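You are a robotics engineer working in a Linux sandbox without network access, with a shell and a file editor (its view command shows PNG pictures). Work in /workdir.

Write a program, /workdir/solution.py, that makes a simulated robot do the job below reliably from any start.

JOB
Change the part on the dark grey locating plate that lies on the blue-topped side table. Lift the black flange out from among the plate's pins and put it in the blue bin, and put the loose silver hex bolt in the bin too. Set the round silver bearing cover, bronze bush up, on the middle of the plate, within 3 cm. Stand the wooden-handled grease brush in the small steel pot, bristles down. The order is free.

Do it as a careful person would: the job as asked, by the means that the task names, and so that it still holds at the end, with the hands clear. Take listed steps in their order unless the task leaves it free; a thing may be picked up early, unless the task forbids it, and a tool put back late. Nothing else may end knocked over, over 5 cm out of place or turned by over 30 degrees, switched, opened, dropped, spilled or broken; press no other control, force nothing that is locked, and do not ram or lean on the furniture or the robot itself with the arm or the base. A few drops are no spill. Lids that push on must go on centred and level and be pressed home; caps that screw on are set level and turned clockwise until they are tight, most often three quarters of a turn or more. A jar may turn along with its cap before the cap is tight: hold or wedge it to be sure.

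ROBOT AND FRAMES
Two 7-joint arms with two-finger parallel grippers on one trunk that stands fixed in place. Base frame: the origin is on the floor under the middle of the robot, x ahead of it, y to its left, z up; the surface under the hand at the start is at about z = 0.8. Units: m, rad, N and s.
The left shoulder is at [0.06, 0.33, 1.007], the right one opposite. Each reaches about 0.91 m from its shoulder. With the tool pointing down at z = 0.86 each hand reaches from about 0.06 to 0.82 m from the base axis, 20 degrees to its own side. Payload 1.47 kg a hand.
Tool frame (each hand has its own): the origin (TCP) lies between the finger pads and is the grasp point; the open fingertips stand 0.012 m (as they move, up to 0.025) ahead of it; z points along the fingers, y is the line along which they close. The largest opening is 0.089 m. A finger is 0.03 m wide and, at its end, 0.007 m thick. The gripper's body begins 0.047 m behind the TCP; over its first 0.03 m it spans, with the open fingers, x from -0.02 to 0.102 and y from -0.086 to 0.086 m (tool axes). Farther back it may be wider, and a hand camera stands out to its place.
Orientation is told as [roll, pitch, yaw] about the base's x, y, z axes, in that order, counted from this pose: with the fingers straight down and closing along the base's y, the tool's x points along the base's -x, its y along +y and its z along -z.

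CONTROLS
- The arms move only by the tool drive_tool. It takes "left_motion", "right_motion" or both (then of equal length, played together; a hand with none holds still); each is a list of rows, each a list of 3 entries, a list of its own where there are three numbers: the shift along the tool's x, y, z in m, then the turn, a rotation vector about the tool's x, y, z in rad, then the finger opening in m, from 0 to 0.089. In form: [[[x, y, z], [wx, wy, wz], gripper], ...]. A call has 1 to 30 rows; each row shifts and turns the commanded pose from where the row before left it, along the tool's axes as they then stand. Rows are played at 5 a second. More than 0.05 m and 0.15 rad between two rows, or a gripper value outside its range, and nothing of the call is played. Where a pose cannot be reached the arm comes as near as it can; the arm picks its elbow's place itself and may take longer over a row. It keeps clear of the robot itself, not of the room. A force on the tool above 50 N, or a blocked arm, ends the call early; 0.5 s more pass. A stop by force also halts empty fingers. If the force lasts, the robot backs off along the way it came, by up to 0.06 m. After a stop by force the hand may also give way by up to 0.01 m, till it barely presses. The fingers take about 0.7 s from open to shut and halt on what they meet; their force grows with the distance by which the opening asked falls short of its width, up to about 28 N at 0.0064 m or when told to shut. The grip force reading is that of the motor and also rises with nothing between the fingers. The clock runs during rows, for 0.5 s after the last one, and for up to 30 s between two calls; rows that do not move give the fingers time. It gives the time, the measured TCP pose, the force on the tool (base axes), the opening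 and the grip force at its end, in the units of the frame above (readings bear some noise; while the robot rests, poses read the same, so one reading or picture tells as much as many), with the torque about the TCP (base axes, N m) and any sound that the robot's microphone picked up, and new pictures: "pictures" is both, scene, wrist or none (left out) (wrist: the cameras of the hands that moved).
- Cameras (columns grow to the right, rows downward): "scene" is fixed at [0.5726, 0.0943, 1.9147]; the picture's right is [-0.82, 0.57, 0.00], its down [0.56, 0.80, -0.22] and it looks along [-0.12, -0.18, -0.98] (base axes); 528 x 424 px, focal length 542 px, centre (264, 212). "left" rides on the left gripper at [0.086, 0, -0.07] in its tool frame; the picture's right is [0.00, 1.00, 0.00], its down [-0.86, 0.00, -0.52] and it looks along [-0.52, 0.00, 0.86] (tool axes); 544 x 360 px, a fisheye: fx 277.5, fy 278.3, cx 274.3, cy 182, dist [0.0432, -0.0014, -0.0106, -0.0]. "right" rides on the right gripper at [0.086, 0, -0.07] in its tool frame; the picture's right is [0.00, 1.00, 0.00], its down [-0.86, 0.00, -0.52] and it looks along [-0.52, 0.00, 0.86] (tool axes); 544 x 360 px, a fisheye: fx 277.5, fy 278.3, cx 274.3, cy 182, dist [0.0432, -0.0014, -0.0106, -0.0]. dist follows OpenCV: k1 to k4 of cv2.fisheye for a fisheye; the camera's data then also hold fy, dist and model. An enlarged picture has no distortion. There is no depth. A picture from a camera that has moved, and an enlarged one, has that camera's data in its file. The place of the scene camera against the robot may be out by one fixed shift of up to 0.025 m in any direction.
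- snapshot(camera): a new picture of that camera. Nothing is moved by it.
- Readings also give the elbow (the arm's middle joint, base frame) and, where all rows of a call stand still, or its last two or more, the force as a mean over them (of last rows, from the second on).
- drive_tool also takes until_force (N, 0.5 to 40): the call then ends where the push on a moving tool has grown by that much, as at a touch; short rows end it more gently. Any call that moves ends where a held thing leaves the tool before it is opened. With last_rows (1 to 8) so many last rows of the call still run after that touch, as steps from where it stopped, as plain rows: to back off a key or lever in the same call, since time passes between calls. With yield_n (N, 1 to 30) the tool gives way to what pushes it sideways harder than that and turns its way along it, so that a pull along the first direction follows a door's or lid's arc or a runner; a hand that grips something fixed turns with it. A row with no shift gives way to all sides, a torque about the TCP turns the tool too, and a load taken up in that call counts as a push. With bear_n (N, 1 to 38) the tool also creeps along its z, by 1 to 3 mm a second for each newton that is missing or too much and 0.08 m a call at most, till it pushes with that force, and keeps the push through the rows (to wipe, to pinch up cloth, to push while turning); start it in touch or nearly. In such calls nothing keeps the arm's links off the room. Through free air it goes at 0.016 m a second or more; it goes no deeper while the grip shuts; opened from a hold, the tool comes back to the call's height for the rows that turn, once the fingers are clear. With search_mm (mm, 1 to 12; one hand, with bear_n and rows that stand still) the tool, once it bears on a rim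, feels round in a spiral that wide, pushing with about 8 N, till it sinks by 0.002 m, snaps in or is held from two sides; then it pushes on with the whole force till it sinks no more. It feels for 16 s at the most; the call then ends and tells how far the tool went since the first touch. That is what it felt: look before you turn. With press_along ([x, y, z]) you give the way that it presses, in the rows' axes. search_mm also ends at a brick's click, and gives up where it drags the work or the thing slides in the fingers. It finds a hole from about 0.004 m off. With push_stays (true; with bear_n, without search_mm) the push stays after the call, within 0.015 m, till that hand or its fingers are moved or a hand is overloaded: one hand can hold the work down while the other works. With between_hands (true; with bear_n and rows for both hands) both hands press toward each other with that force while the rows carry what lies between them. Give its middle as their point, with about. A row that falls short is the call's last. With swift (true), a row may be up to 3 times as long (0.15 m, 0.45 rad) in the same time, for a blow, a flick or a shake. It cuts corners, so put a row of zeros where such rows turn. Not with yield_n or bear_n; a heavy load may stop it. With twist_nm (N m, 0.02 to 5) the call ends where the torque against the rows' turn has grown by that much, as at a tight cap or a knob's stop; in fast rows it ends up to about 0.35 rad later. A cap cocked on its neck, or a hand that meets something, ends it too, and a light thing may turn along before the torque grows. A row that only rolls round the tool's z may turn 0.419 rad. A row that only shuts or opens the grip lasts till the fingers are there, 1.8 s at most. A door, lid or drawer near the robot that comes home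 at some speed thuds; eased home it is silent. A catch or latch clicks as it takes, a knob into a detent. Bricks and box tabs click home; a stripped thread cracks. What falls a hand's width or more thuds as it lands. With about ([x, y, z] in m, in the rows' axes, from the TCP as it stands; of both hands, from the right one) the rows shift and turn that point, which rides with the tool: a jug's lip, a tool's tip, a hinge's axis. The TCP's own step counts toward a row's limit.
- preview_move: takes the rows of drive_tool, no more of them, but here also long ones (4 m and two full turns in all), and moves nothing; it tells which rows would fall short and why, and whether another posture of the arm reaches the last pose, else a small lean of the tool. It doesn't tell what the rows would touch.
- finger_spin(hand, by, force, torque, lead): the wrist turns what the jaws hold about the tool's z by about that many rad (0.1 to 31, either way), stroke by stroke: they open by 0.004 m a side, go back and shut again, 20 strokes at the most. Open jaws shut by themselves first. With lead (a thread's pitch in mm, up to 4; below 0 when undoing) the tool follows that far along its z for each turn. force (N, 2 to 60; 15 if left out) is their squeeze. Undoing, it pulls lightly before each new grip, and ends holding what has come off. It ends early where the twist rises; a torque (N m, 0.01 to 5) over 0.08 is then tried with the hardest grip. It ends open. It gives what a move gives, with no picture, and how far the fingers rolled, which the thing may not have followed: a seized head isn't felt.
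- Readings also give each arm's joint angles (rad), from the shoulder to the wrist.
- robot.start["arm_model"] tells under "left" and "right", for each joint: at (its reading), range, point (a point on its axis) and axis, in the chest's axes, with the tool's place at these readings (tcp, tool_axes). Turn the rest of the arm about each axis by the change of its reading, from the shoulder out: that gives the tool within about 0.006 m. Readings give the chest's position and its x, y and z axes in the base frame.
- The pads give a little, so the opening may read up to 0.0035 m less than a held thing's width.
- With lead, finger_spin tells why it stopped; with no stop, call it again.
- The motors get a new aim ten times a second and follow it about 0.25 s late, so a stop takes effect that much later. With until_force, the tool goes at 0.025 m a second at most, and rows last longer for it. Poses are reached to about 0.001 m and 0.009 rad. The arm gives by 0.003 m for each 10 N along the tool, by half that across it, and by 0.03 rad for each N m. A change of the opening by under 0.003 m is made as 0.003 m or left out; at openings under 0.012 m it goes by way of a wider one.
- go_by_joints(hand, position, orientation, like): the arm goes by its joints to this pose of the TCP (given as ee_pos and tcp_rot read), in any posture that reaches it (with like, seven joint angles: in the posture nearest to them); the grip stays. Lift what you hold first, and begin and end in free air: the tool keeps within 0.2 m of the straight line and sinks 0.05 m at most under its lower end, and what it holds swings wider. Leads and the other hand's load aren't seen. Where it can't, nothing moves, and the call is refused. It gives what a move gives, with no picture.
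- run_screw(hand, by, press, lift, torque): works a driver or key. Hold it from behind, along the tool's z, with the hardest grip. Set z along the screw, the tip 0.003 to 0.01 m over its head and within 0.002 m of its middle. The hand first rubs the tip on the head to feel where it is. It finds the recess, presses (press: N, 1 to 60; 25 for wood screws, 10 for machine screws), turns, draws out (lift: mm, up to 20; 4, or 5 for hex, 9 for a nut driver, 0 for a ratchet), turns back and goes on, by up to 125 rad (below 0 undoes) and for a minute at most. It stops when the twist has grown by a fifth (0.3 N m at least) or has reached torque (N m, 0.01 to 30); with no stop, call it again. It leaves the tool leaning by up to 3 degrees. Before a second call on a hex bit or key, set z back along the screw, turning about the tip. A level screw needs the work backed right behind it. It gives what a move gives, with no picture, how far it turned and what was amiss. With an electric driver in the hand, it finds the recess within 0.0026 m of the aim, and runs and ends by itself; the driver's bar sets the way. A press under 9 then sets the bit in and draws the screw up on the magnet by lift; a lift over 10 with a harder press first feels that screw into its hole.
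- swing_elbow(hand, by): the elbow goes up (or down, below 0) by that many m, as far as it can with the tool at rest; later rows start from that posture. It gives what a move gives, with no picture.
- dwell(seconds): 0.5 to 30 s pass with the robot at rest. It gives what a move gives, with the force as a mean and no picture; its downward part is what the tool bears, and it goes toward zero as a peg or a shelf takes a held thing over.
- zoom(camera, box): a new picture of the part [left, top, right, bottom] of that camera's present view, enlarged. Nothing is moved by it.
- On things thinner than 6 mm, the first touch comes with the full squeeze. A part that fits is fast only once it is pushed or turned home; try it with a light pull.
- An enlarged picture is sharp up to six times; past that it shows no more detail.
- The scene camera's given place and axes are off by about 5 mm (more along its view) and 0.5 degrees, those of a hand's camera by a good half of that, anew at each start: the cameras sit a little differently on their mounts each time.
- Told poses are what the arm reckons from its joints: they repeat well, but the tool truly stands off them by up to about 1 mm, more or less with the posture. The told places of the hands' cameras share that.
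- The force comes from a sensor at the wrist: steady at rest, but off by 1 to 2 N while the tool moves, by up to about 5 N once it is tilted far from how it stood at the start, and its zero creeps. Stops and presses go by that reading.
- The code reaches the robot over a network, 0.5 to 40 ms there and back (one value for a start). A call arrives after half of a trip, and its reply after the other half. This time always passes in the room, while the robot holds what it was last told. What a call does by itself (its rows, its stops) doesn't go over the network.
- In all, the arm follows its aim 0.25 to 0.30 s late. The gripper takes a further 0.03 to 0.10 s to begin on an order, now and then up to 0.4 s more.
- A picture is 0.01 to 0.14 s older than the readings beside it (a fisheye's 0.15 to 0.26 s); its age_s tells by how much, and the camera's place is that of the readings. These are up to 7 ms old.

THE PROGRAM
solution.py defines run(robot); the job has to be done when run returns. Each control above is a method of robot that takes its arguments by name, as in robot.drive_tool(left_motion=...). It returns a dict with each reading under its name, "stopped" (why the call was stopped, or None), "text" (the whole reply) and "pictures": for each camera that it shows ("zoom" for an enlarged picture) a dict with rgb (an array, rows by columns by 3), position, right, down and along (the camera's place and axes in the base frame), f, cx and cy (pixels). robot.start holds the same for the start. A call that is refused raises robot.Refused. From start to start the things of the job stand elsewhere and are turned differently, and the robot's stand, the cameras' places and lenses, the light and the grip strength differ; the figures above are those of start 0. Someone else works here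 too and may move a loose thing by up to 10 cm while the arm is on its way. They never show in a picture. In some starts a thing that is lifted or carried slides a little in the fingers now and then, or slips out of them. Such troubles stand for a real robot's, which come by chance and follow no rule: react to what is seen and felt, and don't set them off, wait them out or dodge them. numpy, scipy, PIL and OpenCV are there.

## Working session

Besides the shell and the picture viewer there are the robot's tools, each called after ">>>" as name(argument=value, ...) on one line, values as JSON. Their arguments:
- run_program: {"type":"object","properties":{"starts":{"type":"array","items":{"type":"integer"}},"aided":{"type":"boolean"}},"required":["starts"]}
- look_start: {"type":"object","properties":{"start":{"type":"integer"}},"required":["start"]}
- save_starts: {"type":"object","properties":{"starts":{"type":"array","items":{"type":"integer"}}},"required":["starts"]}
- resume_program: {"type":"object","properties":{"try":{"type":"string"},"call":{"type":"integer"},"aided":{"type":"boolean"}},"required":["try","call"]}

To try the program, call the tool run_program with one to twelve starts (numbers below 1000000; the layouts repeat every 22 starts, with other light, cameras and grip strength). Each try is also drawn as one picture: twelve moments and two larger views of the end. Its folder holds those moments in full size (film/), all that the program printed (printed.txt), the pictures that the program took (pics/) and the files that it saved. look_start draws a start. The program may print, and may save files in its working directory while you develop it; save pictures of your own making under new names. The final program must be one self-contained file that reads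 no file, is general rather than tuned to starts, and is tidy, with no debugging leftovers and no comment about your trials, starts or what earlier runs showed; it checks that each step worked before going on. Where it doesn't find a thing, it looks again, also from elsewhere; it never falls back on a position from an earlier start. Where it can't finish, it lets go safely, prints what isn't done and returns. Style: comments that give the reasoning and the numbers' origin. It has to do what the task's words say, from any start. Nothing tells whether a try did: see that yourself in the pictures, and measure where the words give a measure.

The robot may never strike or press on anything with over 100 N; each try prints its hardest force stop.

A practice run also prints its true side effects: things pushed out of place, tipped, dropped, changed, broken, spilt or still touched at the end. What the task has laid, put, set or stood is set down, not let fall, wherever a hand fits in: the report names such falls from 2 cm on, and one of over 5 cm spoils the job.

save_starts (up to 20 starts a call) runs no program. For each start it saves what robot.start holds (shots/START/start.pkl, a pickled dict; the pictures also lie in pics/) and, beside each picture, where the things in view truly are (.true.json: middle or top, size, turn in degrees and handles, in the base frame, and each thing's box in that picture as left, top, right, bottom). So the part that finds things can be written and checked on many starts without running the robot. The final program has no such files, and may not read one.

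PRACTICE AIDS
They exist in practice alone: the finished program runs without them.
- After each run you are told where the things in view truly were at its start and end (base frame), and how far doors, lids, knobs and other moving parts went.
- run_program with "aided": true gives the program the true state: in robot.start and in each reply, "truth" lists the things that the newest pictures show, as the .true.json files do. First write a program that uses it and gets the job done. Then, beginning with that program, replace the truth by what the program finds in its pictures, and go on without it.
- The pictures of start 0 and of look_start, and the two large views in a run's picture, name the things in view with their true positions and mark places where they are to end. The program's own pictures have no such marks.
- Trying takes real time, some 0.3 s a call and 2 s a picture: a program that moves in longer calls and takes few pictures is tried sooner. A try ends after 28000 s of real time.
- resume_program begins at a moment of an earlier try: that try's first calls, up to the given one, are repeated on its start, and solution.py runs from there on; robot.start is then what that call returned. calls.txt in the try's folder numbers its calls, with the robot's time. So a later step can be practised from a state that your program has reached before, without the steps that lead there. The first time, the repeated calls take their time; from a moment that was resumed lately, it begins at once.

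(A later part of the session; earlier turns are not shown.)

```bash
cd /workdir && cat src/a_shapes.py
```

```text
"""Change the part on the locating plate and tidy away the bolt and the brush.

Each thing is known by its shape only; where it is comes from the pictures.
Each transfer runs: find everything from above, plan grip and set-down together, look again
from close by, grip, check the width, carry, look again, lower until it touches, let go.
The next look from above checks the result; whatever is not in its place then is done again.
Units are m, rad and N, in the robot's base frame unless a comment says otherwise.
"""
from collections import namedtuple
from contextlib import suppress
from functools import lru_cache
from itertools import product

import cv2
import numpy as np
from scipy.spatial import ConvexHull, cKDTree
from scipy.spatial.transform import Rotation, Slerp

# ---------------------------------------------------------------------------
# Shapes. Sizes were measured on close pictures of the parts and of the gripper.
# ---------------------------------------------------------------------------

UP = np.array([0.0, 0.0, 1.0])
TABLE_Z = 0.8                       # from the task
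OPEN = 0.089                        # the gripper's largest opening

# Round things as outlines of (radius, height), standing the way they are to end.
PROFILE = {
    'flange': [(0.0125, 0), (0.056, 0), (0.056, 0.012), (0.024, 0.012), (0.024, 0.057),
               (0.02, 0.065), (0.0125, 0.065)],
    'cover': [(0.0155, 0), (0.042, 0), (0.042, 0.008), (0.026, 0.008), (0.026, 0.03),
              (0.0155, 0.03), (0.0155, 0.044), (0.0105, 0.044)],
    'pot': [(0, 0), (0.0245, 0), (0.0255, 0.08), (0.0228, 0.08)],
    'brush': [(0, 0), (0.0108, 0), (0.012, 0.025), (0.011, 0.045), (0.0087, 0.155),
              (0.005, 0.165), (0, 0.165)],
    'bolt': [(0, 0), (0.009, 0), (0.009, 0.008), (0.005, 0.008), (0.005, 0.048), (0, 0.048)],
}
LYING = {'brush': 0.012, 'bolt': 0.008}     # these lie on their side, with the axis this high
LEANS = {'brush': [np.pi / 2], 'bolt': [np.pi / 2, 0]}      # a bolt that slips out may also land on its head
# A toppled flange or cover rests on its two outer edges, which puts its axis this far from upright.
ON_SIDE = {'flange': 2.17, 'cover': 2.21}
LEVER = {'plate': 0.165, 'bin': 0.12, 'brush': 0.08, 'bolt': 0.024}        # half lengths of the oblong things
POT_FLOOR = 0.004
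PLATE_HALF, PLATE_TOP = (0.125, 0.165), 0.014
PINS = [(0.055, -0.092), (-0.08, 0.054), (0.055, 0.074)]        # from the plate's middle
PIN_PROFILE = [(0.025, 0.014), (0.025, 0.034), (0.011, 0.05), (0.01, 0.078), (0.004, 0.092), (0, 0.092)]
# The bin's x runs from its low front wall to its back wall, which has a ledge inside.
# Over the front wall the side walls turn inward by as much as that ledge.
BIN_HALF, BIN_FOOT = (0.1175, 0.0735), (0.114, 0.07)
BIN_TOP, BIN_LIP, BIN_FLOOR, BIN_WALL, BIN_LEDGE = 0.125, 0.063, 0.003, 0.003, 0.011


class Frame(namedtuple('Frame', 'p R')):
    """A place and the axes there (the columns of R)."""

    def apply(self, points):
        return np.asarray(points) @ self.R.T + self.p

    def inverse(self):
        return Frame(-self.R.T @ self.p, self.R.T)

    def __matmul__(self, other):
        return Frame(self.apply(other.p), self.R @ other.R)

    @property
    def axis(self):
        return self.R[:, 2]


class Pose(namedtuple('Pose', 'p heading tilt roll', defaults=[0.0])):
    """A tool pose. heading is the compass direction of the camera's side of the tool; a positive tilt
    swings the fingers from straight down toward it, which raises the camera. With no roll they close level.
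    In planning, p and heading may be arrays: many poses that lean alike."""

    @staticmethod
    def of(frame):
        heading, roll, pitch = Rotation.from_matrix(frame.R * [1, -1, -1]).as_euler('ZXY')
        return Pose(frame.p, heading, -pitch, roll)

    @property
    def frame(self):
        return Frame(self.p, turn('ZXY', [self.heading, self.roll, -self.tilt]) * [1, -1, -1])

    def at_height(self, z):
        return self._replace(p=np.array([self.p[0], self.p[1], z]))

    def raised(self, by):
        return self._replace(p=self.p + by * UP)


STILL = Frame(np.zeros(3), np.eye(3))


def turn(axis, angle):
    return Rotation.from_euler(axis, angle).as_matrix()


def wrap(angle):
    return (angle + np.pi) % (2 * np.pi) - np.pi


def unit(v):
    return v / (np.linalg.norm(v, axis=-1, keepdims=True) + 1e-12)


def bearing(v):
    return np.arctan2(v[..., 1], v[..., 0])


def level(angle):
    """The level unit vector at this bearing."""
    return np.stack([np.cos(angle), np.sin(angle), np.zeros_like(angle)], -1)


def headed(v, headings):
    """The vector turned about the vertical by each of these angles."""
    return v[0] * level(headings) + v[1] * level(headings + np.pi / 2) + v[2] * UP


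def apart(a, b):
    """The distance between two places as seen from above."""
    return float(np.hypot(a[0] - b[0], a[1] - b[1]))


def spaced(a, b, step):
    """Points from a to b, at most step apart."""
    return np.linspace(a, b, int(np.ceil(np.linalg.norm(np.subtract(b, a)) / step)) + 1)


def revolve(profile, step):
    """Points on the surface of a round thing."""
    rings = [r * level(np.linspace(0, 2 * np.pi, int(2 * np.pi * r / step) + 2)) + z * UP
             for a, b in zip(profile, profile[1:]) for r, z in spaced(a, b, step)]
    return np.vstack(rings)


def ball(radius):
    return radius * unit(block([-1] * 3, [1] * 3, 0.25))


def block(low, high, step):
    """Points on the faces of a box."""
    grid = np.stack(np.meshgrid(*[spaced(a, b, step) for a, b in zip(low, high)]), -1).reshape(-1, 3)
    return grid[(np.isclose(grid, low) | np.isclose(grid, high)).any(1)]


@lru_cache(None)
def solid_parts(name, step):
    """A thing's surface as point sets, each about convex, without the faces that others stand on."""
    if name == 'plate':
        return [revolve(PIN_PROFILE, step) + [x, y, 0] for x, y in PINS]
    if name == 'bin':
        x, y = BIN_HALF
        return [block((-x, y - BIN_WALL, 0), (x, y, BIN_TOP), step),
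                block((-x, -y, 0), (x, BIN_WALL - y, BIN_TOP), step),
                block((x - BIN_LEDGE, -y, 0), (x, y, BIN_TOP), step),
                block((-x, -y, 0), (2 * BIN_WALL - x, y, BIN_LIP), step),
                block((-x, y - BIN_LEDGE, 0), (BIN_WALL - x, y, BIN_TOP), step),
                block((-x, -y, 0), (BIN_WALL - x, BIN_LEDGE - y, BIN_TOP), step)]
    profile = PROFILE[name]
    return [revolve(pair, step) for pair in zip(profile, profile[1:])]


def middle(name, thing):
    return thing.apply([0, 0, PROFILE[name][-1][1] / 2]) if name in PROFILE else thing.p


def radius_of(name):
    return max(radius for radius, _ in PROFILE[name])


def lean_of(thing):
    return np.arccos(min(thing.axis[2], 1))


def is_upright(thing):
    """Whether a thing leans by no more than closing fingers would set right."""
    return lean_of(thing) < 0.45


def toppled(name, thing):
    return name in ON_SIDE and not is_upright(thing)


def yaw_of(name, thing):
    """Which way a thing points; 0 for one that is round from above."""
    if name not in PROFILE:
        return bearing(thing.R[:, 0])
    return 0.0 if is_upright(thing) else bearing(thing.axis)


def lever_of(name, thing):
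    """How far a thing's outline moves for each rad that it turns on the ground."""
    return 0 if name in PROFILE and is_upright(thing) else LEVER.get(name) or radius_of(name)


def shifted_by(name, before, after):
    """How far a thing's outer parts have moved."""
    return (apart(middle(name, before), middle(name, after))
            + lever_of(name, after) * abs(wrap(yaw_of(name, after) - yaw_of(name, before))))


def ground_at(things, places):
    """The height of what one would stand on at these places: table, plate or the bin's floor."""
    places = np.asarray(places)[..., :2]
    ground = np.full(places.shape[:-1], TABLE_Z)
    for name, half, z in (('plate', PLATE_HALF, PLATE_TOP), ('bin', BIN_HALF, BIN_FLOOR)):
        if name in things:
            over = (np.abs((places - things[name].p[:2]) @ things[name].R[:2, :2]) < half).all(-1)
            ground = np.where(over, TABLE_Z + z, ground)
    return ground


def over_bin(things, place):
    return ground_at(things, place) == TABLE_Z + BIN_FLOOR


def gap_to(things, places):
    """How far each place is, as seen from above, from anything that stands up from the ground."""
    solids = np.vstack([thing.apply(part) for name, thing in things.items() for part in solid_parts(name, 0.01)])
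    return cKDTree(solids[:, :2]).query(places[..., :2])[0]


def depth_within(outline, places):
    """How far inside the convex hull of an outline each place lies; below 0 outside."""
    sides = ConvexHull(outline).equations
    return -(places[..., :2] @ sides[:, :2].T + sides[:, 2]).max(-1)


def supports(name, things):
    """Plate and bin stand on the table; the others may also rest on or in those two."""
    return things if name in PROFILE else {}


def by_opening(opening, values):
    """The finger linkage was measured at these four openings."""
    return float(np.interp(opening, [0.02, 0.045, 0.06, OPEN], values))


def finger_reach(opening):
    """How far the fingertips stand ahead of the TCP."""
    return by_opening(opening, [0.025, 0.0235, 0.021, 0.012])


@lru_cache(100)
def hand_parts(opening, step):
    """The gripper's surface in the tool frame, as convex point sets."""
    parts = [block((-0.022, -0.051, -0.08), (0.03, 0.051, -0.047), step),           # palm, thickening backward
             block((-0.03, -0.05, -0.11), (0.034, 0.05, -0.08), step),
             block((-0.038, -0.047, -0.15), (0.038, 0.047, -0.11), step),
             revolve([(0.04, -0.27), (0.04, -0.15)], step),                         # wrist
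             block((-0.057, -0.016, -0.119), (-0.03, 0.016, -0.083), step),         # box on the back
             block([-0.013] * 3, [0.013] * 3, step) @ turn('y', -0.54).T + [0.091, 0, -0.083],   # camera
             spaced((0.035, 0, -0.12), (0.08, 0, -0.09), step)]                     # its stalk
    tip, half = finger_reach(opening), opening / 2
    # The outer link runs from the finger's root out to a knuckle and back into the palm.
    knuckle = (0, by_opening(opening, [0.061, 0.072, 0.0775, 0.086]),
               by_opening(opening, [-0.044, -0.051, -0.056, -0.069]))
    link = np.vstack([spaced((0, half + 0.016, tip - 0.042), knuckle, step),
                      spaced(knuckle, (0, 0.05, knuckle[2] - 0.022), step), [(0, half, tip - 0.05)]])
    finger = [block((-0.015, half, tip - 0.05), (0.015, half + 0.007, tip), step),
              block((-0.012, half, tip - 0.05), (0.012, half + 0.014, tip - 0.011), step),
              np.vstack([link + [x, 0, 0] for x in spaced(-0.007, 0.007, step)])]
    return parts + finger + [part * [1, -1, 1] for part in finger]
```

```bash
cd /workdir && cat src/f_job.py
```

```text
# ---------------------------------------------------------------------------
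# The job.
# ---------------------------------------------------------------------------

# The flange goes first: it frees the plate and needs the bin's whole width.
# The brush goes last: standing, it is the tallest thing on the table.
# The pot is only handled if a falling part has pushed it out of its place.
GOALS = {'flange': 'bin', 'bolt': 'bin', 'cover': 'plate', 'pot': 'table', 'brush': 'pot'}
ROOMY = 0.006                       # twice the error of a place seen from close by
SIDE_STEP = 0.012                   # a larger change of aim is made from above everything, not down among the things
TRIES = 8                           # for each thing
NUDGE = 6                           # N; a stop on the way in, well over the sensor's 2 N error in motion

Plan = namedtuple('Plan', 'score grip pick put staged')


class Job:
    def __init__(self, robot):
        self.robot, self.arms = robot, Arms(robot)
        self.world = World(robot, self.arms)
        self.order, self.tries = list(GOALS), dict.fromkeys(GOALS, 0)
        self.staged, self.pot_home = set(), None
        self.random = np.random.default_rng(0)

    # -- getting about

    def hover(self, pose, load=None):
        """The pose straight above at which hand and load clear everything on the table."""
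        load = load or self.world.load
        held = [load.in_hand.apply(part) for part in solid_parts(load.name, 0.01)] if load else []
        lowest = pose.frame.apply(np.vstack(hand_parts(0.02, 0.02) + held))[:, 2].min()
        cruise = CRUISE_Z + (0.045 if self.world.standing_brush else 0)     # it stands that much taller than the bin
        return pose.raised(max(0, cruise - lowest))

    def route(self, hand, start, end, load=None):
        """Straight up, then over to above the end."""
        up = self.hover(start, load)
        return [up] + [self.hover(pose, load) for pose in self.arms.arc(hand, up, self.hover(end, load))]

    def rise(self, hand):
        here = self.arms.pose(hand)
        if self.hover(here).p[2] > here.p[2] + 0.005:
            self.arms.go(hand, [self.hover(here)], stride=0.025)

    def travel(self, hand, end):
        self.rise(hand)
        way = self.route(hand, self.arms.pose(hand), end)
        if self.world.load:
            self.arms.go(hand, self.safest(way), stride=0.03)
        else:
            self.arms.go(hand, way)

    def safest(self, way):
        """The way, bent to keep the load over open table as far as the arm can follow."""
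        name, hand, _, in_hand = self.world.load
        track = np.array([middle(name, pose.frame @ in_hand) for pose in way])
        for shifts in bends(name, track, self.world.others(name), self.world.table)[:6]:
            bent = [pose._replace(p=pose.p + shift) for pose, shift in zip(way, shifts)]
            if self.arms.can_follow(hand, bent):
                return bent
        return way

    def park(self):
        for hand in HANDS:
            self.rise(hand)
            self.arms.park(hand)

    def look_from_above(self, place):
        """Bring the nearer hand's camera over a place, looking down from 0.4 over the table. Gives that hand."""
        hand = min(HANDS, key=lambda hand: apart(place, self.arms.shoulders[hand]))
        self.arms.park(HANDS[1 - HANDS.index(hand)])
        shoulder = self.arms.shoulders[hand]
        heading = bearing(place - shoulder)
        # Tilted by 0.35 the camera stands 0.057 beyond the TCP and looks past the open fingers.
        reach = np.clip(apart(place, shoulder) - 0.057, 0.36, 0.65)
        self.arms.opening[hand] = OPEN
        self.travel(hand, Pose(shoulder + reach * level(heading), heading, 0.35).at_height(PARK_Z))
        return hand

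    # -- finding

    def calibrate(self):
        self.park()
        overview = self.world.survey()
        for place in ([0.52, -0.02, TABLE_Z], [0.6, 0.1, TABLE_Z]):
            if self.world.correct_scene_camera(overview, self.look_from_above(np.array(place))):
                break
        self.world.things = {}

    def survey(self):
        """Find everything; what the scene camera misses is looked for from over the bin and four other places."""
        self.park()
        world = self.world
        world.survey()
        places = [world.things['bin'].p] if 'bin' in world.things else []
        for place in places + [np.array([x, y, TABLE_Z]) for y in (0.2, -0.1) for x in (0.4, 0.7)]:
            if all(self.tries.get(name, 0) >= TRIES for name in world.missing()):
                return
            view = world.view(self.look_from_above(place))
            world.find_missing(view, view.camera.p, 0.3)
        world.guess_the_bolt()

    def mind_the_pot(self):
        """After a setback with a heavy part in hand: if the pot has moved meanwhile, remember where it belongs."""
        before, now = self.world.last_seen.get('pot'), self.world.things.get('pot')
        if before and now and apart(before.p, now.p) > 2 * ROOMY:
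            self.pot_home = self.pot_home or before

    def at_goal(self, name):
        things = self.world.things
        if name == 'pot':                   # the task allows 5 cm
            return not self.pot_home or (name in things and apart(things[name].p, self.pot_home.p) < 0.035)
        if name == 'brush':
            return self.world.standing_brush is not None
        if name not in things or GOALS[name] not in things:
            return False
        offset = things[GOALS[name]].inverse().apply(middle(name, things[name]))[:2]
        if name == 'cover':                 # half of the task's 3 cm leaves the rest for the error of the measurement
            return np.hypot(*offset) < 0.015 and not toppled(name, things[name])
        if name == 'flange' and abs(offset[0]) < 0.012 and not self.at_goal('bolt'):
            return False                    # in the bin's very middle it leaves the hand no room to lay the bolt down
        return (np.abs(offset) < BIN_FOOT).all()

    # -- planning

    def whims(self, name, shape):
        """A little chance in the liking after two tries, so that a way that fails is not tried for ever."""
        return self.random.normal(0, 0.0005 * max(0, self.tries[name] - 2), shape)

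    def spots(self, name, staged):
        others = self.world.others(name)
        spots, liking = (free_spots(name, others, self.world.table) if staged else
                         goal_spots(name, others, self.pot_home))
        return spots, liking[:, None] + self.whims(name, len(HEADINGS))

    def plans(self, name):
        """For the best ways of gripping and each hand, the best set-down at the goal and on a free spot."""
        thing, heights = self.world.things[name], HeightMap(self.world.others(name))
        ways = [(grip, rank(self.arms.shoulders, heights, coming_in(grip), grip.poses,
                            grip.liking + self.whims(name, len(grip.poses.p))))
                for grip in grips(name, thing, self.world.things)]
        ways = sorted([way for way in ways if way[1]], key=lambda way: -way[1][0].score)[:16]
        for staged in (False, True):
            spots = self.spots(name, staged)
            for grip, picks in ways:
                shoulders = {pick.hand: self.arms.shoulders[pick.hand] for pick in picks}
                in_hand = as_gripped(name, grip, picks[0].pose.frame, thing)
                puts = set_downs(shoulders, heights, name, in_hand, grip, *spots)
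                for hand in {put.hand for put in puts}:
                    pick, put = [next(option for option in options if option.hand == hand) for options in (picks, puts)]
                    # The hand that is out already is worth a millimetre or two.
                    yield Plan(pick.score + put.score - 0.002 * self.arms.is_parked(hand), grip, pick, put, staged)

    def plan(self, name):
        """The best plan that the arm can follow. Where no one grip suits both ends with room
        to spare, the thing is staged: put down on a free spot, to be gripped anew."""
        def merit(plan):
            detour = plan.staged * (ROOMY if name in self.staged else 0.001)
            return round(min(plan.pick.room, ROOMY) + min(plan.put.room, ROOMY) - detour, 4), plan.score

        for plan in sorted(self.plans(name), key=merit, reverse=True):
            hand, pick, put = plan.pick.hand, plan.pick.pose, plan.put.pose
            self.arms.park(HANDS[1 - HANDS.index(hand)])
            load = Load(name, hand, plan.grip, as_gripped(name, plan.grip, pick.frame, self.world.things[name]))
            way = [*self.route(hand, self.arms.pose(hand), pick), pick, *self.route(hand, pick, put, load), put]
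            if self.arms.can_follow(hand, way):
                return plan
        self.order.sort(key=name.__eq__)            # the others go first, which may make room
        raise Setback(f'no grip on the {name} is in reach and has room')

    # -- taking up and setting down

    def approach(self, name, plan):
        """Come down round the thing, with a look before each stage and before closing.
        Gives False if the thing or its neighbours are no longer where the plan needs them."""
        hand, planned, before = plan.pick.hand, plan.pick.pose, self.world.things[name]
        for short, allowed in ((LAST_STRETCH, 0.01), (0.0, 0.006), (None, 0.006)):
            last = self.world.things[name]
            self.world.look(hand, name)
            now = self.world.things[name]
            if shifted_by(name, last, now) > allowed or is_upright(now) != is_upright(before):
                return False
            if short is None:
                return True
            spin = wrap(yaw_of(name, now) - yaw_of(name, before))
            place = middle(name, now) + turn('z', spin) @ (planned.p - middle(name, before))
            aim = planned._replace(p=place, heading=planned.heading + spin)
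            room = HeightMap(self.world.others(name)).room_at(coming_in(plan.grip), aim)
            if room < min(plan.pick.room, ROOMY) - 0.0025:
                return False
            way_out = -aim.frame.axis if plan.grip.slanting else UP
            gate, end = [aim._replace(p=place + back * way_out) for back in (LAST_STRETCH, short)]
            self.arms.go(hand, [gate.at_height(self.arms.pose(hand).p[2]), end], until_force=NUDGE)

    def take(self, name):
        """Grip a thing and lift it. Gives whether it is to be staged."""
        for _ in range(5):
            plan = self.plan(name)
            hand, grip = plan.pick.hand, plan.grip
            self.arms.opening[hand] = grip.enter
            self.travel(hand, plan.pick.pose)
            if self.approach(name, plan):
                break
            self.rise(hand)
        else:
            raise Setback(f'the {name} does not stay where it was seen')
        self.staged.discard(name)
        self.arms.set_fingers(hand, 0.0)
        self.world.load = Load(name, hand, grip, as_gripped(name, grip, self.arms.frame(hand), self.world.things[name]))
        if not self.holding():
            width, self.world.load = self.arms.width(hand), None
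            self.arms.set_fingers(hand, grip.enter)
            raise Setback(f'the fingers closed to {width:.3f} m instead of {grip.width:.3f} m')
        del self.world.things[name]
        self.lift()
        return plan.staged

    def lift(self):
        """Near the table's edge the load first goes inward, low down, so that a slip would leave it on the table."""
        name, hand, grip, in_hand = self.world.load
        here = self.arms.pose(hand).raised(0.02)
        steps = np.arange(11) * 0.014       # no longer than the room that is asked for
        shifts = (steps[:, None, None] * level(HEADINGS)).reshape(-1, 3)
        poses = here._replace(p=here.p + shifts, heading=np.full(len(shifts), here.heading))
        points = np.vstack(hand_parts(grip.width, 0.004) + [in_hand.apply(part) for part in solid_parts(name, 0.003)])
        heights = HeightMap(self.world.others(name))
        room, effort = heights.room(points, poses), strain(self.arms.shoulders[hand], heights, poses)
        free = (room >= np.clip(room[0], ROOMY, 0.014)) & np.isfinite(effort)
        shifts = np.vstack([np.zeros(3), shifts[np.logical_and.accumulate(free.reshape(len(steps), -1)).ravel()]])
        # The round brush goes little along its length, but may roll far to either side.
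        spread = BOUNCE * np.array([0.6, 1.6, 0] if name == 'brush' else [1, 1, 0])
        landings = middle(name, here.frame @ in_hand) + (spread * level(HEADINGS)) @ turn('z', here.heading).T
        overhang = -depth_within(self.world.table, shifts[:, None] + landings).min(1).clip(max=0)
        there = here._replace(p=here.p + shifts[np.argmin(5 * overhang + np.linalg.norm(shifts, axis=1))])
        self.arms.go(hand, [here, there, self.hover(there)], stride=0.025)

    def holding(self):
        """Empty fingers shut to under half of the thinnest thing, the bolt's shank. The pads
        give by up to 3.5 mm, and a thing that sits askew reads a little wider."""
        load = self.world.load
        return bool(load) and max(0.005, load.grip.width - 0.008) < self.arms.width(load.hand) < load.grip.width + 0.005

    def choose_set_down(self, staged, chosen):
        """A set-down for the load as it now sits, best the one chosen before; None if there is none."""
        name, hand, grip, in_hand = self.world.load
        options = set_downs({hand: self.arms.shoulders[hand]}, HeightMap(self.world.others(name)),
                            name, in_hand, grip, *self.spots(name, staged))
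        if chosen and options:
            alike = [option for option in options if option.pose.heading == chosen.pose.heading
                     and abs(option.pose.tilt - chosen.pose.tilt) < 0.1
                     and option.room >= min(options[0].room, ROOMY + 0.002) - 0.0025]
            nearest = min(alike, key=lambda option: apart(option.pose.p, chosen.pose.p), default=None)
            if nearest and apart(nearest.pose.p, chosen.pose.p) < SIDE_STEP:
                return nearest
        here = self.arms.pose(hand)
        best_by_heading = {}
        for option in options:
            best_by_heading.setdefault(option.pose.heading, option)
        return next((option for option in list(best_by_heading.values())[:12]
                     if self.arms.can_follow(hand, self.route(hand, here, option.pose) + [option.pose])), None)

    def lower(self, staged):
        """Carry the load over its place and down till it stands. Gives whether that place is a staging spot."""
        name, hand = self.world.load[:2]
        touch = 10 if name == 'flange' else 4       # most of the flange's 12 N; else twice the sensor's error
        early = 0.015 if name == 'bolt' else 0.008  # how much lower than reckoned it may hang; the bolt isn't measured
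        option, touched, blocked = None, False, 0
        for _ in range(14):
            if not self.holding():
                break
            self.world.look(hand, GOALS[name] if option and not staged else None)
            option = self.choose_set_down(staged, option)
            if not option:
                if staged:
                    break
                staged = True
                continue
            here, aim = self.arms.pose(hand), option.pose
            gap = here.p[2] - aim.p[2]
            if touched and gap < early and apart(here.p, aim.p) < 0.02:
                return staged
            # A slide in the fingers can feel like a touch once; a second early touch is something in the way.
            blocked += touched
            if blocked > 1:
                break
            touched = False
            turned = abs(wrap(aim.heading - here.heading)) + abs(aim.tilt - here.tilt)
            if apart(here.p, aim.p) > SIDE_STEP or 0.1 * turned > SIDE_STEP:        # the camera stands out by 0.1
                self.travel(hand, aim)
                continue
            # The last 2 cm go at 15 mm a second, since a stop takes effect a quarter of a second late.
            last = gap < 0.03
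            way = [aim.at_height(here.p[2]), aim.raised(-0.015 if last else 0.02)]
            touched = bool(self.arms.follow(hand, way, stride=0.003 if last else 0.02, until_force=touch))
            if last and not touched:
                break
        raise Setback(f'the {name} ' + ('could not be set down' if self.holding() else 'slipped out of the fingers'))

    def let_go(self):
        _, hand, grip, _ = self.world.load
        self.arms.set_fingers(hand, grip.leave)
        self.world.load = None
        # 0.1 straight up takes the hand clear of even the brush, whose handle ends 0.055 over the grip.
        self.arms.go(hand, [self.arms.pose(hand).raised(0.1)], stride=0.02)

    def transfer(self, name):
        if self.lower(self.take(name)):
            self.staged.add(name)
        self.let_go()

    def room_below(self):
        """Whether hand and load can go straight down to the ground."""
        name, hand, grip, in_hand = self.world.load
        here, others = self.arms.pose(hand), self.world.others(name)
        load = in_hand.apply(np.vstack(solid_parts(name, 0.003)))
        held = here.frame.apply(load)
        down = here.raised((ground_at(others, held) - held[:, 2]).max())
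        return (HeightMap(others).room_at(np.vstack(hand_parts(grip.leave, 0.004) + [load]), down) > 0
                and depth_within(self.world.table, held).min() > 0)

    def empty_hand(self):
        """Set down what a setback has left in the hand: on a free spot, or else straight below. What the
        fingers have caught by another part, like the cover by its bush, is carried no farther than need be."""
        if not self.world.load:
            return
        _, hand, grip, _ = self.world.load
        self.arms.set_fingers(hand, 0.0)    # a stop may have halted them part way
        firm = self.holding()
        self.world.load = self.world.load._replace(grip=grip._replace(width=self.arms.width(hand)))
        if firm or (self.holding() and not self.room_below()):
            with suppress(Setback, self.robot.Refused):
                self.lower(True)
                self.let_go()
        if self.holding():
            self.arms.follow(hand, [self.arms.pose(hand).at_height(TABLE_Z)], stride=0.004, until_force=NUDGE)
            self.let_go()
        self.world.load = None

    # -- the whole

    def undone(self):
        return [name for name in self.order if not self.at_goal(name)]

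    def next_thing(self):
        """The first thing still to do that is found, along with a free place for it; None if there is none."""
        things = self.world.things
        for name in self.undone():
            if {name, GOALS[name]} & set(self.world.missing()):
                self.tries[name] += TRIES // 3
            elif self.tries[name] < TRIES:
                # Flange and cover need 0.098 between their axes.
                if name != 'cover' or 'flange' not in things or apart(things['flange'].p, things['plate'].p) > 0.11:
                    self.tries[name] += 1
                    return name
        return None

    def work(self):
        """Every round begins with empty hands and a survey, which also checks the rounds before it."""
        for _ in range(len(GOALS) * TRIES):
            try:
                heavy = self.world.load and self.world.load.name in ON_SIDE
                self.empty_hand()
                self.survey()
                if heavy:
                    self.mind_the_pot()
                name = self.next_thing()
                if not name:
                    break
                self.transfer(name)
            except (Setback, self.robot.Refused) as setback:
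                print('Setback:', str(setback).split(';')[0])
        self.empty_hand()
        self.park()


def run(robot):
    job = Job(robot)
    try:
        job.calibrate()
        job.work()
    except (Setback, robot.Refused) as setback:
        print('Stopped:', setback)
    for name in job.undone():
        print(f'Not done: the {name} was not seen in its place ({GOALS[name]}).')
```

```bash
cd /workdir && cat src/d_arms.py src/e_world.py; cat dev/t_mc4.py; cat dev/ed.py
```

```text
# ---------------------------------------------------------------------------
# Moving the arms.
# ---------------------------------------------------------------------------

# Parked arms point this far to their side, where they hide nothing of the table. Beside the table the hand
# keeps within this radius of the shoulder: the gearbox on the bench there begins at 0.6, and the camera adds 0.11.
PARK_BEARING, PARK_RADIUS, PARK_Z = 1.15, 0.43, 1.12


class Setback(Exception):
    """A step did not work out; the job looks around again and makes a new plan."""


class Arms:
    """Turns poses into drive_tool rows and keeps the newest readings."""

    def __init__(self, robot):
        self.robot, self.readings = robot, robot.start
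        chest = Frame(np.array(robot.start['chest position']), np.array(robot.start['chest axes']).T)
        self.shoulders = {hand: chest.apply(robot.start['arm_model'][hand]['point'][1]) for hand in HANDS}
        self.opening = {hand: OPEN for hand in HANDS}

    def frame(self, hand):
        axes = turn('xyz', self.readings[hand + '_tcp_rot']) @ np.diag([-1.0, 1.0, -1.0])
        return Frame(np.array(self.readings[hand + '_ee_pos']), axes)

    def pose(self, hand):
        return Pose.of(self.frame(hand))

    def width(self, hand):
        return self.readings[hand + '_width']

    def parts(self, hand):
        """Hand and arm as convex point sets."""
        tool, elbow = self.frame(hand), np.array(self.readings[hand + '_elbow'])
        wrist, joint = tool.apply([0, 0, -WRIST_BACK]), ball(0.09)
        return ([tool.apply(part) for part in hand_parts(round(self.width(hand), 3), 0.01)]
                + [np.vstack([elbow + joint, end + joint]) for end in (wrist, self.shoulders[hand])])

    def parking(self, hand):
        heading = np.copysign(PARK_BEARING, self.shoulders[hand][1])
        return Pose(self.shoulders[hand] + PARK_RADIUS * level(heading), heading, 0.0).at_height(PARK_Z)

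    def is_parked(self, hand):
        return apart(self.pose(hand).p, self.parking(hand).p) < 0.03

    def park(self, hand):
        """Swing aside from a pose that is clear of everything."""
        parking = self.parking(hand)
        for _ in range(3):
            if self.is_parked(hand):
                return
            self.follow(hand, self.arc(hand, self.pose(hand), parking))
            # With the upper arm upright, joints 1 and 3 can wind up against each other. Going by
            # joints unwinds them; it swings wide, so it is done only once the hand is there.
            if self.is_parked(hand):
                self.readings = self.robot.go_by_joints(
                    hand=hand, position=parking.p.tolist(), orientation=[0, 0, float(wrap(parking.heading + np.pi))],
                    like=[-PARK_BEARING, 0, 0, np.pi / 2, 0, np.pi / 2, 0])

    def arc(self, hand, start, end):
        """Poses that swing the hand round the shoulder, which stays in reach and
        never takes the last joint through the gap in its range."""
        shoulder = self.shoulders[hand]

        def wrist(pose):
            return pose.p - WRIST_BACK * pose.frame.axis

        def polar(pose):
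            to_wrist = bearing(wrist(pose) - shoulder)
            return [apart(pose.p, shoulder), apart(wrist(pose), shoulder), bearing(pose.p - shoulder),
                    pose.p[2], to_wrist + wrap(pose.heading - to_wrist), pose.tilt, pose.roll]

        poses = []
        for radius, wrist_radius, angle, z, *attitude in np.linspace(polar(start), polar(end), 10)[1:-1]:
            pose = Pose(shoulder + radius * level(angle), *attitude).at_height(z)
            limit = PARK_RADIUS + 1.5 * max(0, 0.1 - angle * np.sign(shoulder[1]))
            excess = max(0, radius - limit, apart(wrist(pose), shoulder) - np.clip(wrist_radius, PARK_RADIUS, limit))
            poses.append(pose._replace(p=pose.p - excess * level(angle)))
        return poses + [end]

    def _rows(self, hand, frames):
        steps = [a.inverse() @ b for a, b in zip(frames, frames[1:])]
        return [[step.p.tolist(), Rotation.from_matrix(step.R).as_rotvec().tolist(), self.opening[hand]]
                for step in steps]

    def can_follow(self, hand, poses):
        rows = self._rows(hand, [self.frame(hand)] + [pose.frame for pose in poses])
        reply = self.robot.preview_move(**{hand + '_motion': rows})
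        return 'would fall short' not in reply['text']

    def follow(self, hand, poses, stride=0.04, **guard):
        """Go through the poses, stride per row at most. Gives the reason if the robot stopped early."""
        frames = [self.frame(hand)] + [pose.frame for pose in poses]
        # A row may turn 0.15 rad; turning slows along with the stride.
        costs = [max(np.linalg.norm(shift) / stride, np.linalg.norm(spin) / min(0.14, 4 * stride), 1e-6)
                 for shift, spin, _ in self._rows(hand, frames)]
        stations = np.r_[0, np.cumsum(costs)]
        # Short rows at both ends start and stop a load gently.
        count = int(np.ceil(stations[-1])) + (2 if stations[-1] > 0.5 else 0)
        speeds = np.minimum(np.minimum(np.arange(1, count + 1), np.arange(count, 0, -1)), 3)
        times = np.minimum(np.r_[0, np.cumsum(speeds)] / speeds.sum() * stations[-1], stations[-1])
        places = np.stack([np.interp(times, stations, c) for c in np.array([f.p for f in frames]).T], -1)
        axes = Slerp(stations, Rotation.from_matrix([f.R for f in frames]))(times).as_matrix()
        # The last row stands still, so that the next picture shows the hand at rest.
        frames = [Frame(*pair) for pair in zip(places, axes)] + frames[-1:]
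        for first in range(0, len(frames) - 1, 30):
            leg = frames[first:first + 31]
            self.readings = self.robot.drive_tool(**{hand + '_motion': self._rows(hand, leg)}, **guard)
            if self.readings['stopped']:
                return self.readings['stopped']
            # Taking up the flange's 12 N bends the arm by 4 mm; more than twice that is a miss.
            shift, spin, _ = self._rows(hand, [self.frame(hand), leg[-1]])[0]
            if np.linalg.norm(shift) > 0.009 or np.linalg.norm(spin) > 0.08:
                return 'the pose was not reached'
        return None

    def go(self, hand, poses, **how):
        stopped = self.follow(hand, poses, **how)
        if stopped:
            raise Setback(stopped)

    def set_fingers(self, hand, opening):
        self.opening[hand] = opening
        self.readings = self.robot.drive_tool(**{hand + '_motion': [[[0, 0, 0], [0, 0, 0], opening]] * 3})



# ---------------------------------------------------------------------------
# Keeping track of where the things are.
# ---------------------------------------------------------------------------

THINGS = ('plate', 'bin', 'flange', 'cover', 'pot', 'brush', 'bolt')       # the large ones, which hide others, first
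IN_VIEW = 0.3                       # the least share of a thing's marks to judge it by

Load = namedtuple('Load', 'name hand grip in_hand')


def line_of_sight(view, name, frame):
    """From the top of a thing, over its middle, to the camera."""
    top = frame.apply(np.vstack(solid_parts(name, 0.01)))[:, 2].max()
    return view.camera.p - [*middle(name, frame)[:2], top]


def in_plain_view(view, name, match):
    return match.seen > 0.5 and unit(line_of_sight(view, name, match.frame))[2] > STEEP


def brush_in(pot, view):
    """The brush, if it stands in this pot: its wood then covers a third of the mouth or more."""
    mouth = pot.apply(revolve([(0, 0.08), (0.0228, 0.08)], 0.002))
    wood = view.read(view.soften(0.001, mouth[0]), mouth, UP, WARM) * view.shows(mouth)
    return Frame(pot.p + POT_FLOOR * UP, np.eye(3)) if wood.mean() > 0.12 else None


class World:
    """What is known of the things on the table and in the hand, and the cameras that tell it."""

    def __init__(self, robot, arms):
        self.robot, self.arms = robot, arms
        self.things, self.doubt, self.last_seen, self.guesses = {}, {}, {}, []
        self.load = self.table = self.standing_brush = None
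        pictures = robot.start['pictures']
        self.colours = {camera: table_colour(picture) for camera, picture in pictures.items()}
        self.errors = {'scene': STILL}
        for hand in HANDS:
            view = View(pictures[hand], self.colours[hand])
            self.errors[hand] = camera_error(view, finger_outline(arms.frame(hand)), STILL, view.camera.axis)

    def others(self, name):
        """All that stands or lies about, but for this thing."""
        things = dict(self.things, brush=self.standing_brush) if self.standing_brush else self.things
        return {other: frame for other, frame in things.items() if other != name}

    def overview(self):
        """The scene in four enlarged quarters, which give about 1.3 mm a pixel: enough for the bolt."""
        v, u = [size // 2 for size in self.robot.start['pictures']['scene']['rgb'].shape[:2]]
        tiles = [[self.robot.zoom(camera='scene', box=[left, top, left + u, top + v])['pictures']['zoom']
                  for left in (0, u)] for top in (0, v)]
        return dict(tiles[0][0], rgb=np.vstack([np.hstack([tile['rgb'] for tile in row]) for row in tiles]))

    def view(self, camera):
        """A new picture, with what the robot and its load hide marked. A hand's camera first measures its load."""
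        if camera == 'scene':
            picture, parts = self.overview(), [part for hand in HANDS for part in self.arms.parts(hand)]
        else:
            picture = self.robot.snapshot(camera=camera)['pictures'][camera]
            parts = [part for part in self.arms.parts(camera)
                     if ((part - picture['position']) @ picture['along']).min() > 0.015]    # those ahead of the lens
        view = View(picture, self.colours[camera], parts, self.errors[camera])
        if self.load:
            if camera == self.load.hand:
                self.measure_load(view)
            held = self.arms.frame(self.load.hand) @ self.load.in_hand
            view.cover([held.apply(part) for part in solid_parts(self.load.name, 0.01)])
        return view

    def believable(self, name, match):
        """A good match, and on the table: the yellow line on the floor has the brush's
        colour and width, and the pale edging round the blue top has the bolt's."""
        if match.fit < FOUND or match.seen < IN_VIEW:
            return False
        overhang = 0.0 if name == 'bolt' else 0.03
        return name not in PROFILE or depth_within(self.table, middle(name, match.frame)) > -overhang

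    def mere_guess(self, name, match):
        """Outside the bin, a piece of that edging or of the plate's edge makes a passable bolt, but not a sure one."""
        return name == 'bolt' and match.merit < SURE and not over_bin(self.things, middle(name, match.frame))

    def note(self, name, match, view):
        """Take a match for the thing's place, unless it only repeats a better one."""
        sight = line_of_sight(view, name, match.frame)
        # 1 mm from the arm and a quarter of a degree from the camera, stretched by a slanting view.
        doubt = (0.001 + 0.004 * np.linalg.norm(sight)) / max(unit(sight)[2], 0.1) / np.sqrt(match.seen)
        if (name not in self.things or doubt < 1.2 * self.doubt[name]
                or shifted_by(name, self.things[name], match.frame) > 1.5 * doubt + self.doubt[name]):
            self.things[name], self.doubt[name] = match.frame, doubt

    def follow(self, view, name, thorough):
        """Find a thing where it was or as far off as someone may have moved it.
        Gives True if it was found, False if its place is empty and None if its place is hidden."""
        others = self.others(name)
        match = refine_resting(view, name, self.things[name], others)
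        if match.seen < IN_VIEW:
            return None
        plain = in_plain_view(view, name, match)
        if thorough or (plain and match.fit < SURE):
            leans = [lean_of(match.frame)] if toppled(name, match.frame) else []
            rival = search(view, name, middle(name, self.things[name]), 0.14, others, leans)
            # Where its head mirrors the bin, the bolt fits better the wrong way round. The head's colour
            # makes 0.15 of the fit, so once it has been seen from close by a rival must win by more.
            lead = 0.2 if name == 'bolt' and self.doubt[name] < 0.003 else 0.04
            if (self.believable(name, rival) and not self.mere_guess(name, rival)
                    and in_plain_view(view, name, rival) and rival.fit > match.fit + lead):
                match = rival
        if self.believable(name, match):
            self.note(name, match, view)
            return True
        # For the same reason a poor fit, even in plain view, does not tell that the bolt is gone.
        # Nor does it for a toppled thing, whose lower edges are lost in its shadow.
        faint = name == 'bolt' or toppled(name, match.frame)
        return False if match.fit < CHANCE or (plain and not faint) else None

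    def look(self, hand, target=None):
        """Bring all that this hand's camera sees up to date. The target must not be gone."""
        view = self.view(hand)
        found = {name: self.follow(view, name, name == target) for name in list(self.things)}
        if not found.get(target, True):
            from_above = self.follow(self.view('scene'), target, True)
            if not from_above and False in (found[target], from_above):
                raise Setback(f'the {target} is not where it was')

    def measure_load(self, view):
        """Between flat pads a thing can slide two ways and turn about the line along which they close."""
        name, hand, _, in_hand = self.load
        if name == 'bolt':                  # its marks hold only from above, and the bin leaves it room to spare
            return
        tool = self.arms.frame(hand)
        x, y, z = tool.R.T

        def fitted(frame, off):
            return refine(view, name, frame, [off * x, off * z, 0.001 * y], [12 * off * y], self.things)

        held = tool @ in_hand
        match = fitted(held, 0.002)
        for drop in (0, 0.012):
            slid = fitted(fitted(Frame(held.p - drop * UP, held.R), 0.008).frame, 0.002)
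            if slid.fit > match.fit + 0.02:
                match = slid
        if match.fit > FOUND and match.seen > 0.5:
            self.load = self.load._replace(in_hand=tool.inverse() @ match.frame)

    def survey(self):
        """Find everything anew in the scene camera. Gives that view."""
        view = self.view('scene')
        self.table = table_outline(view)
        self.last_seen, self.things, self.standing_brush, self.guesses = self.things, {}, None, []
        self.find_missing(view, WORK_MIDDLE, WORK_REACH)
        return view

    def find_missing(self, view, centre, reach):
        for name in self.missing():
            match = search(view, name, centre, reach, self.others(name))
            if self.believable(name, match) and self.mere_guess(name, match):
                self.guesses.append((match, view))
                match = NO_MATCH
            if name in self.last_seen:
                brush = name == 'pot' and brush_in(self.last_seen[name], view)
                others = dict(self.things, brush=brush) if brush else self.others(name)
                stayed = refine_resting(view, name, self.last_seen[name], others)
                if self.believable(name, stayed) and stayed.fit > match.fit - 0.05:
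                    match, self.things[name] = stayed, self.last_seen[name]
            if self.believable(name, match):
                self.note(name, match, view)
                if name not in PROFILE:     # the table goes on under plate and bin
                    foot = rectangle(PLATE_HALF if name == 'plate' else BIN_FOOT, 0, 0)[0]
                    self.table = np.vstack([self.table, match.frame.apply(foot)[:, :2]])
        if 'brush' in self.missing() and 'pot' in self.things:
            self.standing_brush = brush_in(self.things['pot'], view)
        # A flange or cover that is not found upright may have toppled, all the way or part of it. That
        # comes last, because the brush's ferrule and bristles look like the cover's boss and bush from aside.
        for name in filter(ON_SIDE.get, self.missing()):
            match = search(view, name, centre, reach, self.others(name), ON_SIDE[name] * np.array([1, 0.5, 0.3]))
            if self.believable(name, match) and in_plain_view(view, name, match):
                self.note(name, match, view)

    def guess_the_bolt(self):
        """A bolt that leans on something fits poorly in every view. Take the best guess that is clear of the edging."""
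        guesses = [(match, view) for match, view in self.guesses
                   if match.seen > 0.7 and depth_within(self.table, middle('bolt', match.frame)) > LEVER['bolt']]
        if guesses and 'bolt' in self.missing():
            self.note('bolt', *max(guesses, key=lambda guess: guess[0].merit))

    def missing(self):
        return [name for name in THINGS if name not in self.others(None)]

    def correct_scene_camera(self, overview, hand):
        """The scene camera's place may be out by 25 mm; what a hand's camera sees tells by how much."""
        view, close = self.view(hand), {}
        for name, frame in self.things.items():
            match = search(view, name, middle(name, frame), 0.05, close)
            if match.fit > FOUND and match.seen > 0.5:
                close[name] = match.frame
        if len(close) < 2:
            return False
        shift = np.median([middle(name, self.things[name]) - middle(name, close[name]) for name in close], axis=0)
        self.errors['scene'] = camera_error(overview, edges_of(close, overview.camera.p), Frame(shift, np.eye(3)), UP)
        return True

from t_plan2 import *
g=G; j=fakejob(); rng=np.random.default_rng(int(sys.argv[1]))
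n=0;t0=time.time()
while n<40 and time.time()-t0<300:
    T=setup(j,int(rng.integers(40)))
    if len(T)<7: continue
    j.world.table=np.array([[-.455,-.205],[.21,-.205],[.21,.365],[-.455,.365]])+T['plate'].p[:2]
    name=('flange','cover')[n%2]; yaw=rng.uniform(-np.pi,np.pi); T.pop(name)
    if name=='cover': T['flange']=g['resting']('flange',T['bin'].p,0,T,0)
    f=g['resting'](name,T['plate'].p+[rng.uniform(-.4,0),rng.uniform(-.1,.2),0],yaw,T,g['ON_SIDE'][name]); P=f.apply(np.vstack(solid_parts(name,.005)))
    if g['gap_to'](T,P).min()<.003 or np.ptp(g['ground_at'](T,P))>0 or g['ground_at'](T,f.p)==.803: continue
    T[name]=f; n+=1; j.staged=set()
    if name=='cover': T.pop('bolt')
    o=playout(j,name)+(playout(j,'bolt') if name=='flange' else [])
    print(name[:3],f.p[:2].round(2),'yaw %.0f'%np.degrees(yaw),' | '.join(o).replace(' r0',''),flush=True)
def sub(f,a,b):
    f='/workdir/src/'+{'a':'a_shapes','b':'b_vision','c':'c_plan','d':'d_arms','e':'e_world','f':'f_job','z':'z_spy'}[f]+'.py'
    s=open(f).read()
    if isinstance(a,tuple):
        assert s.count(a[0])==1,(a,s.count(a[0])); i=s.index(a[0]); a=s[i:s.index(a[1],i+1)] if a[1] else s[i:]
    assert s.count(a)==1,(f,a,s.count(a)); open(f,'w').write(s.replace(a,b))
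_sub=sub
def sub(*a):
    try: _sub(*a)
    except Exception as e: print('FAILED',str(e)[:200])
```

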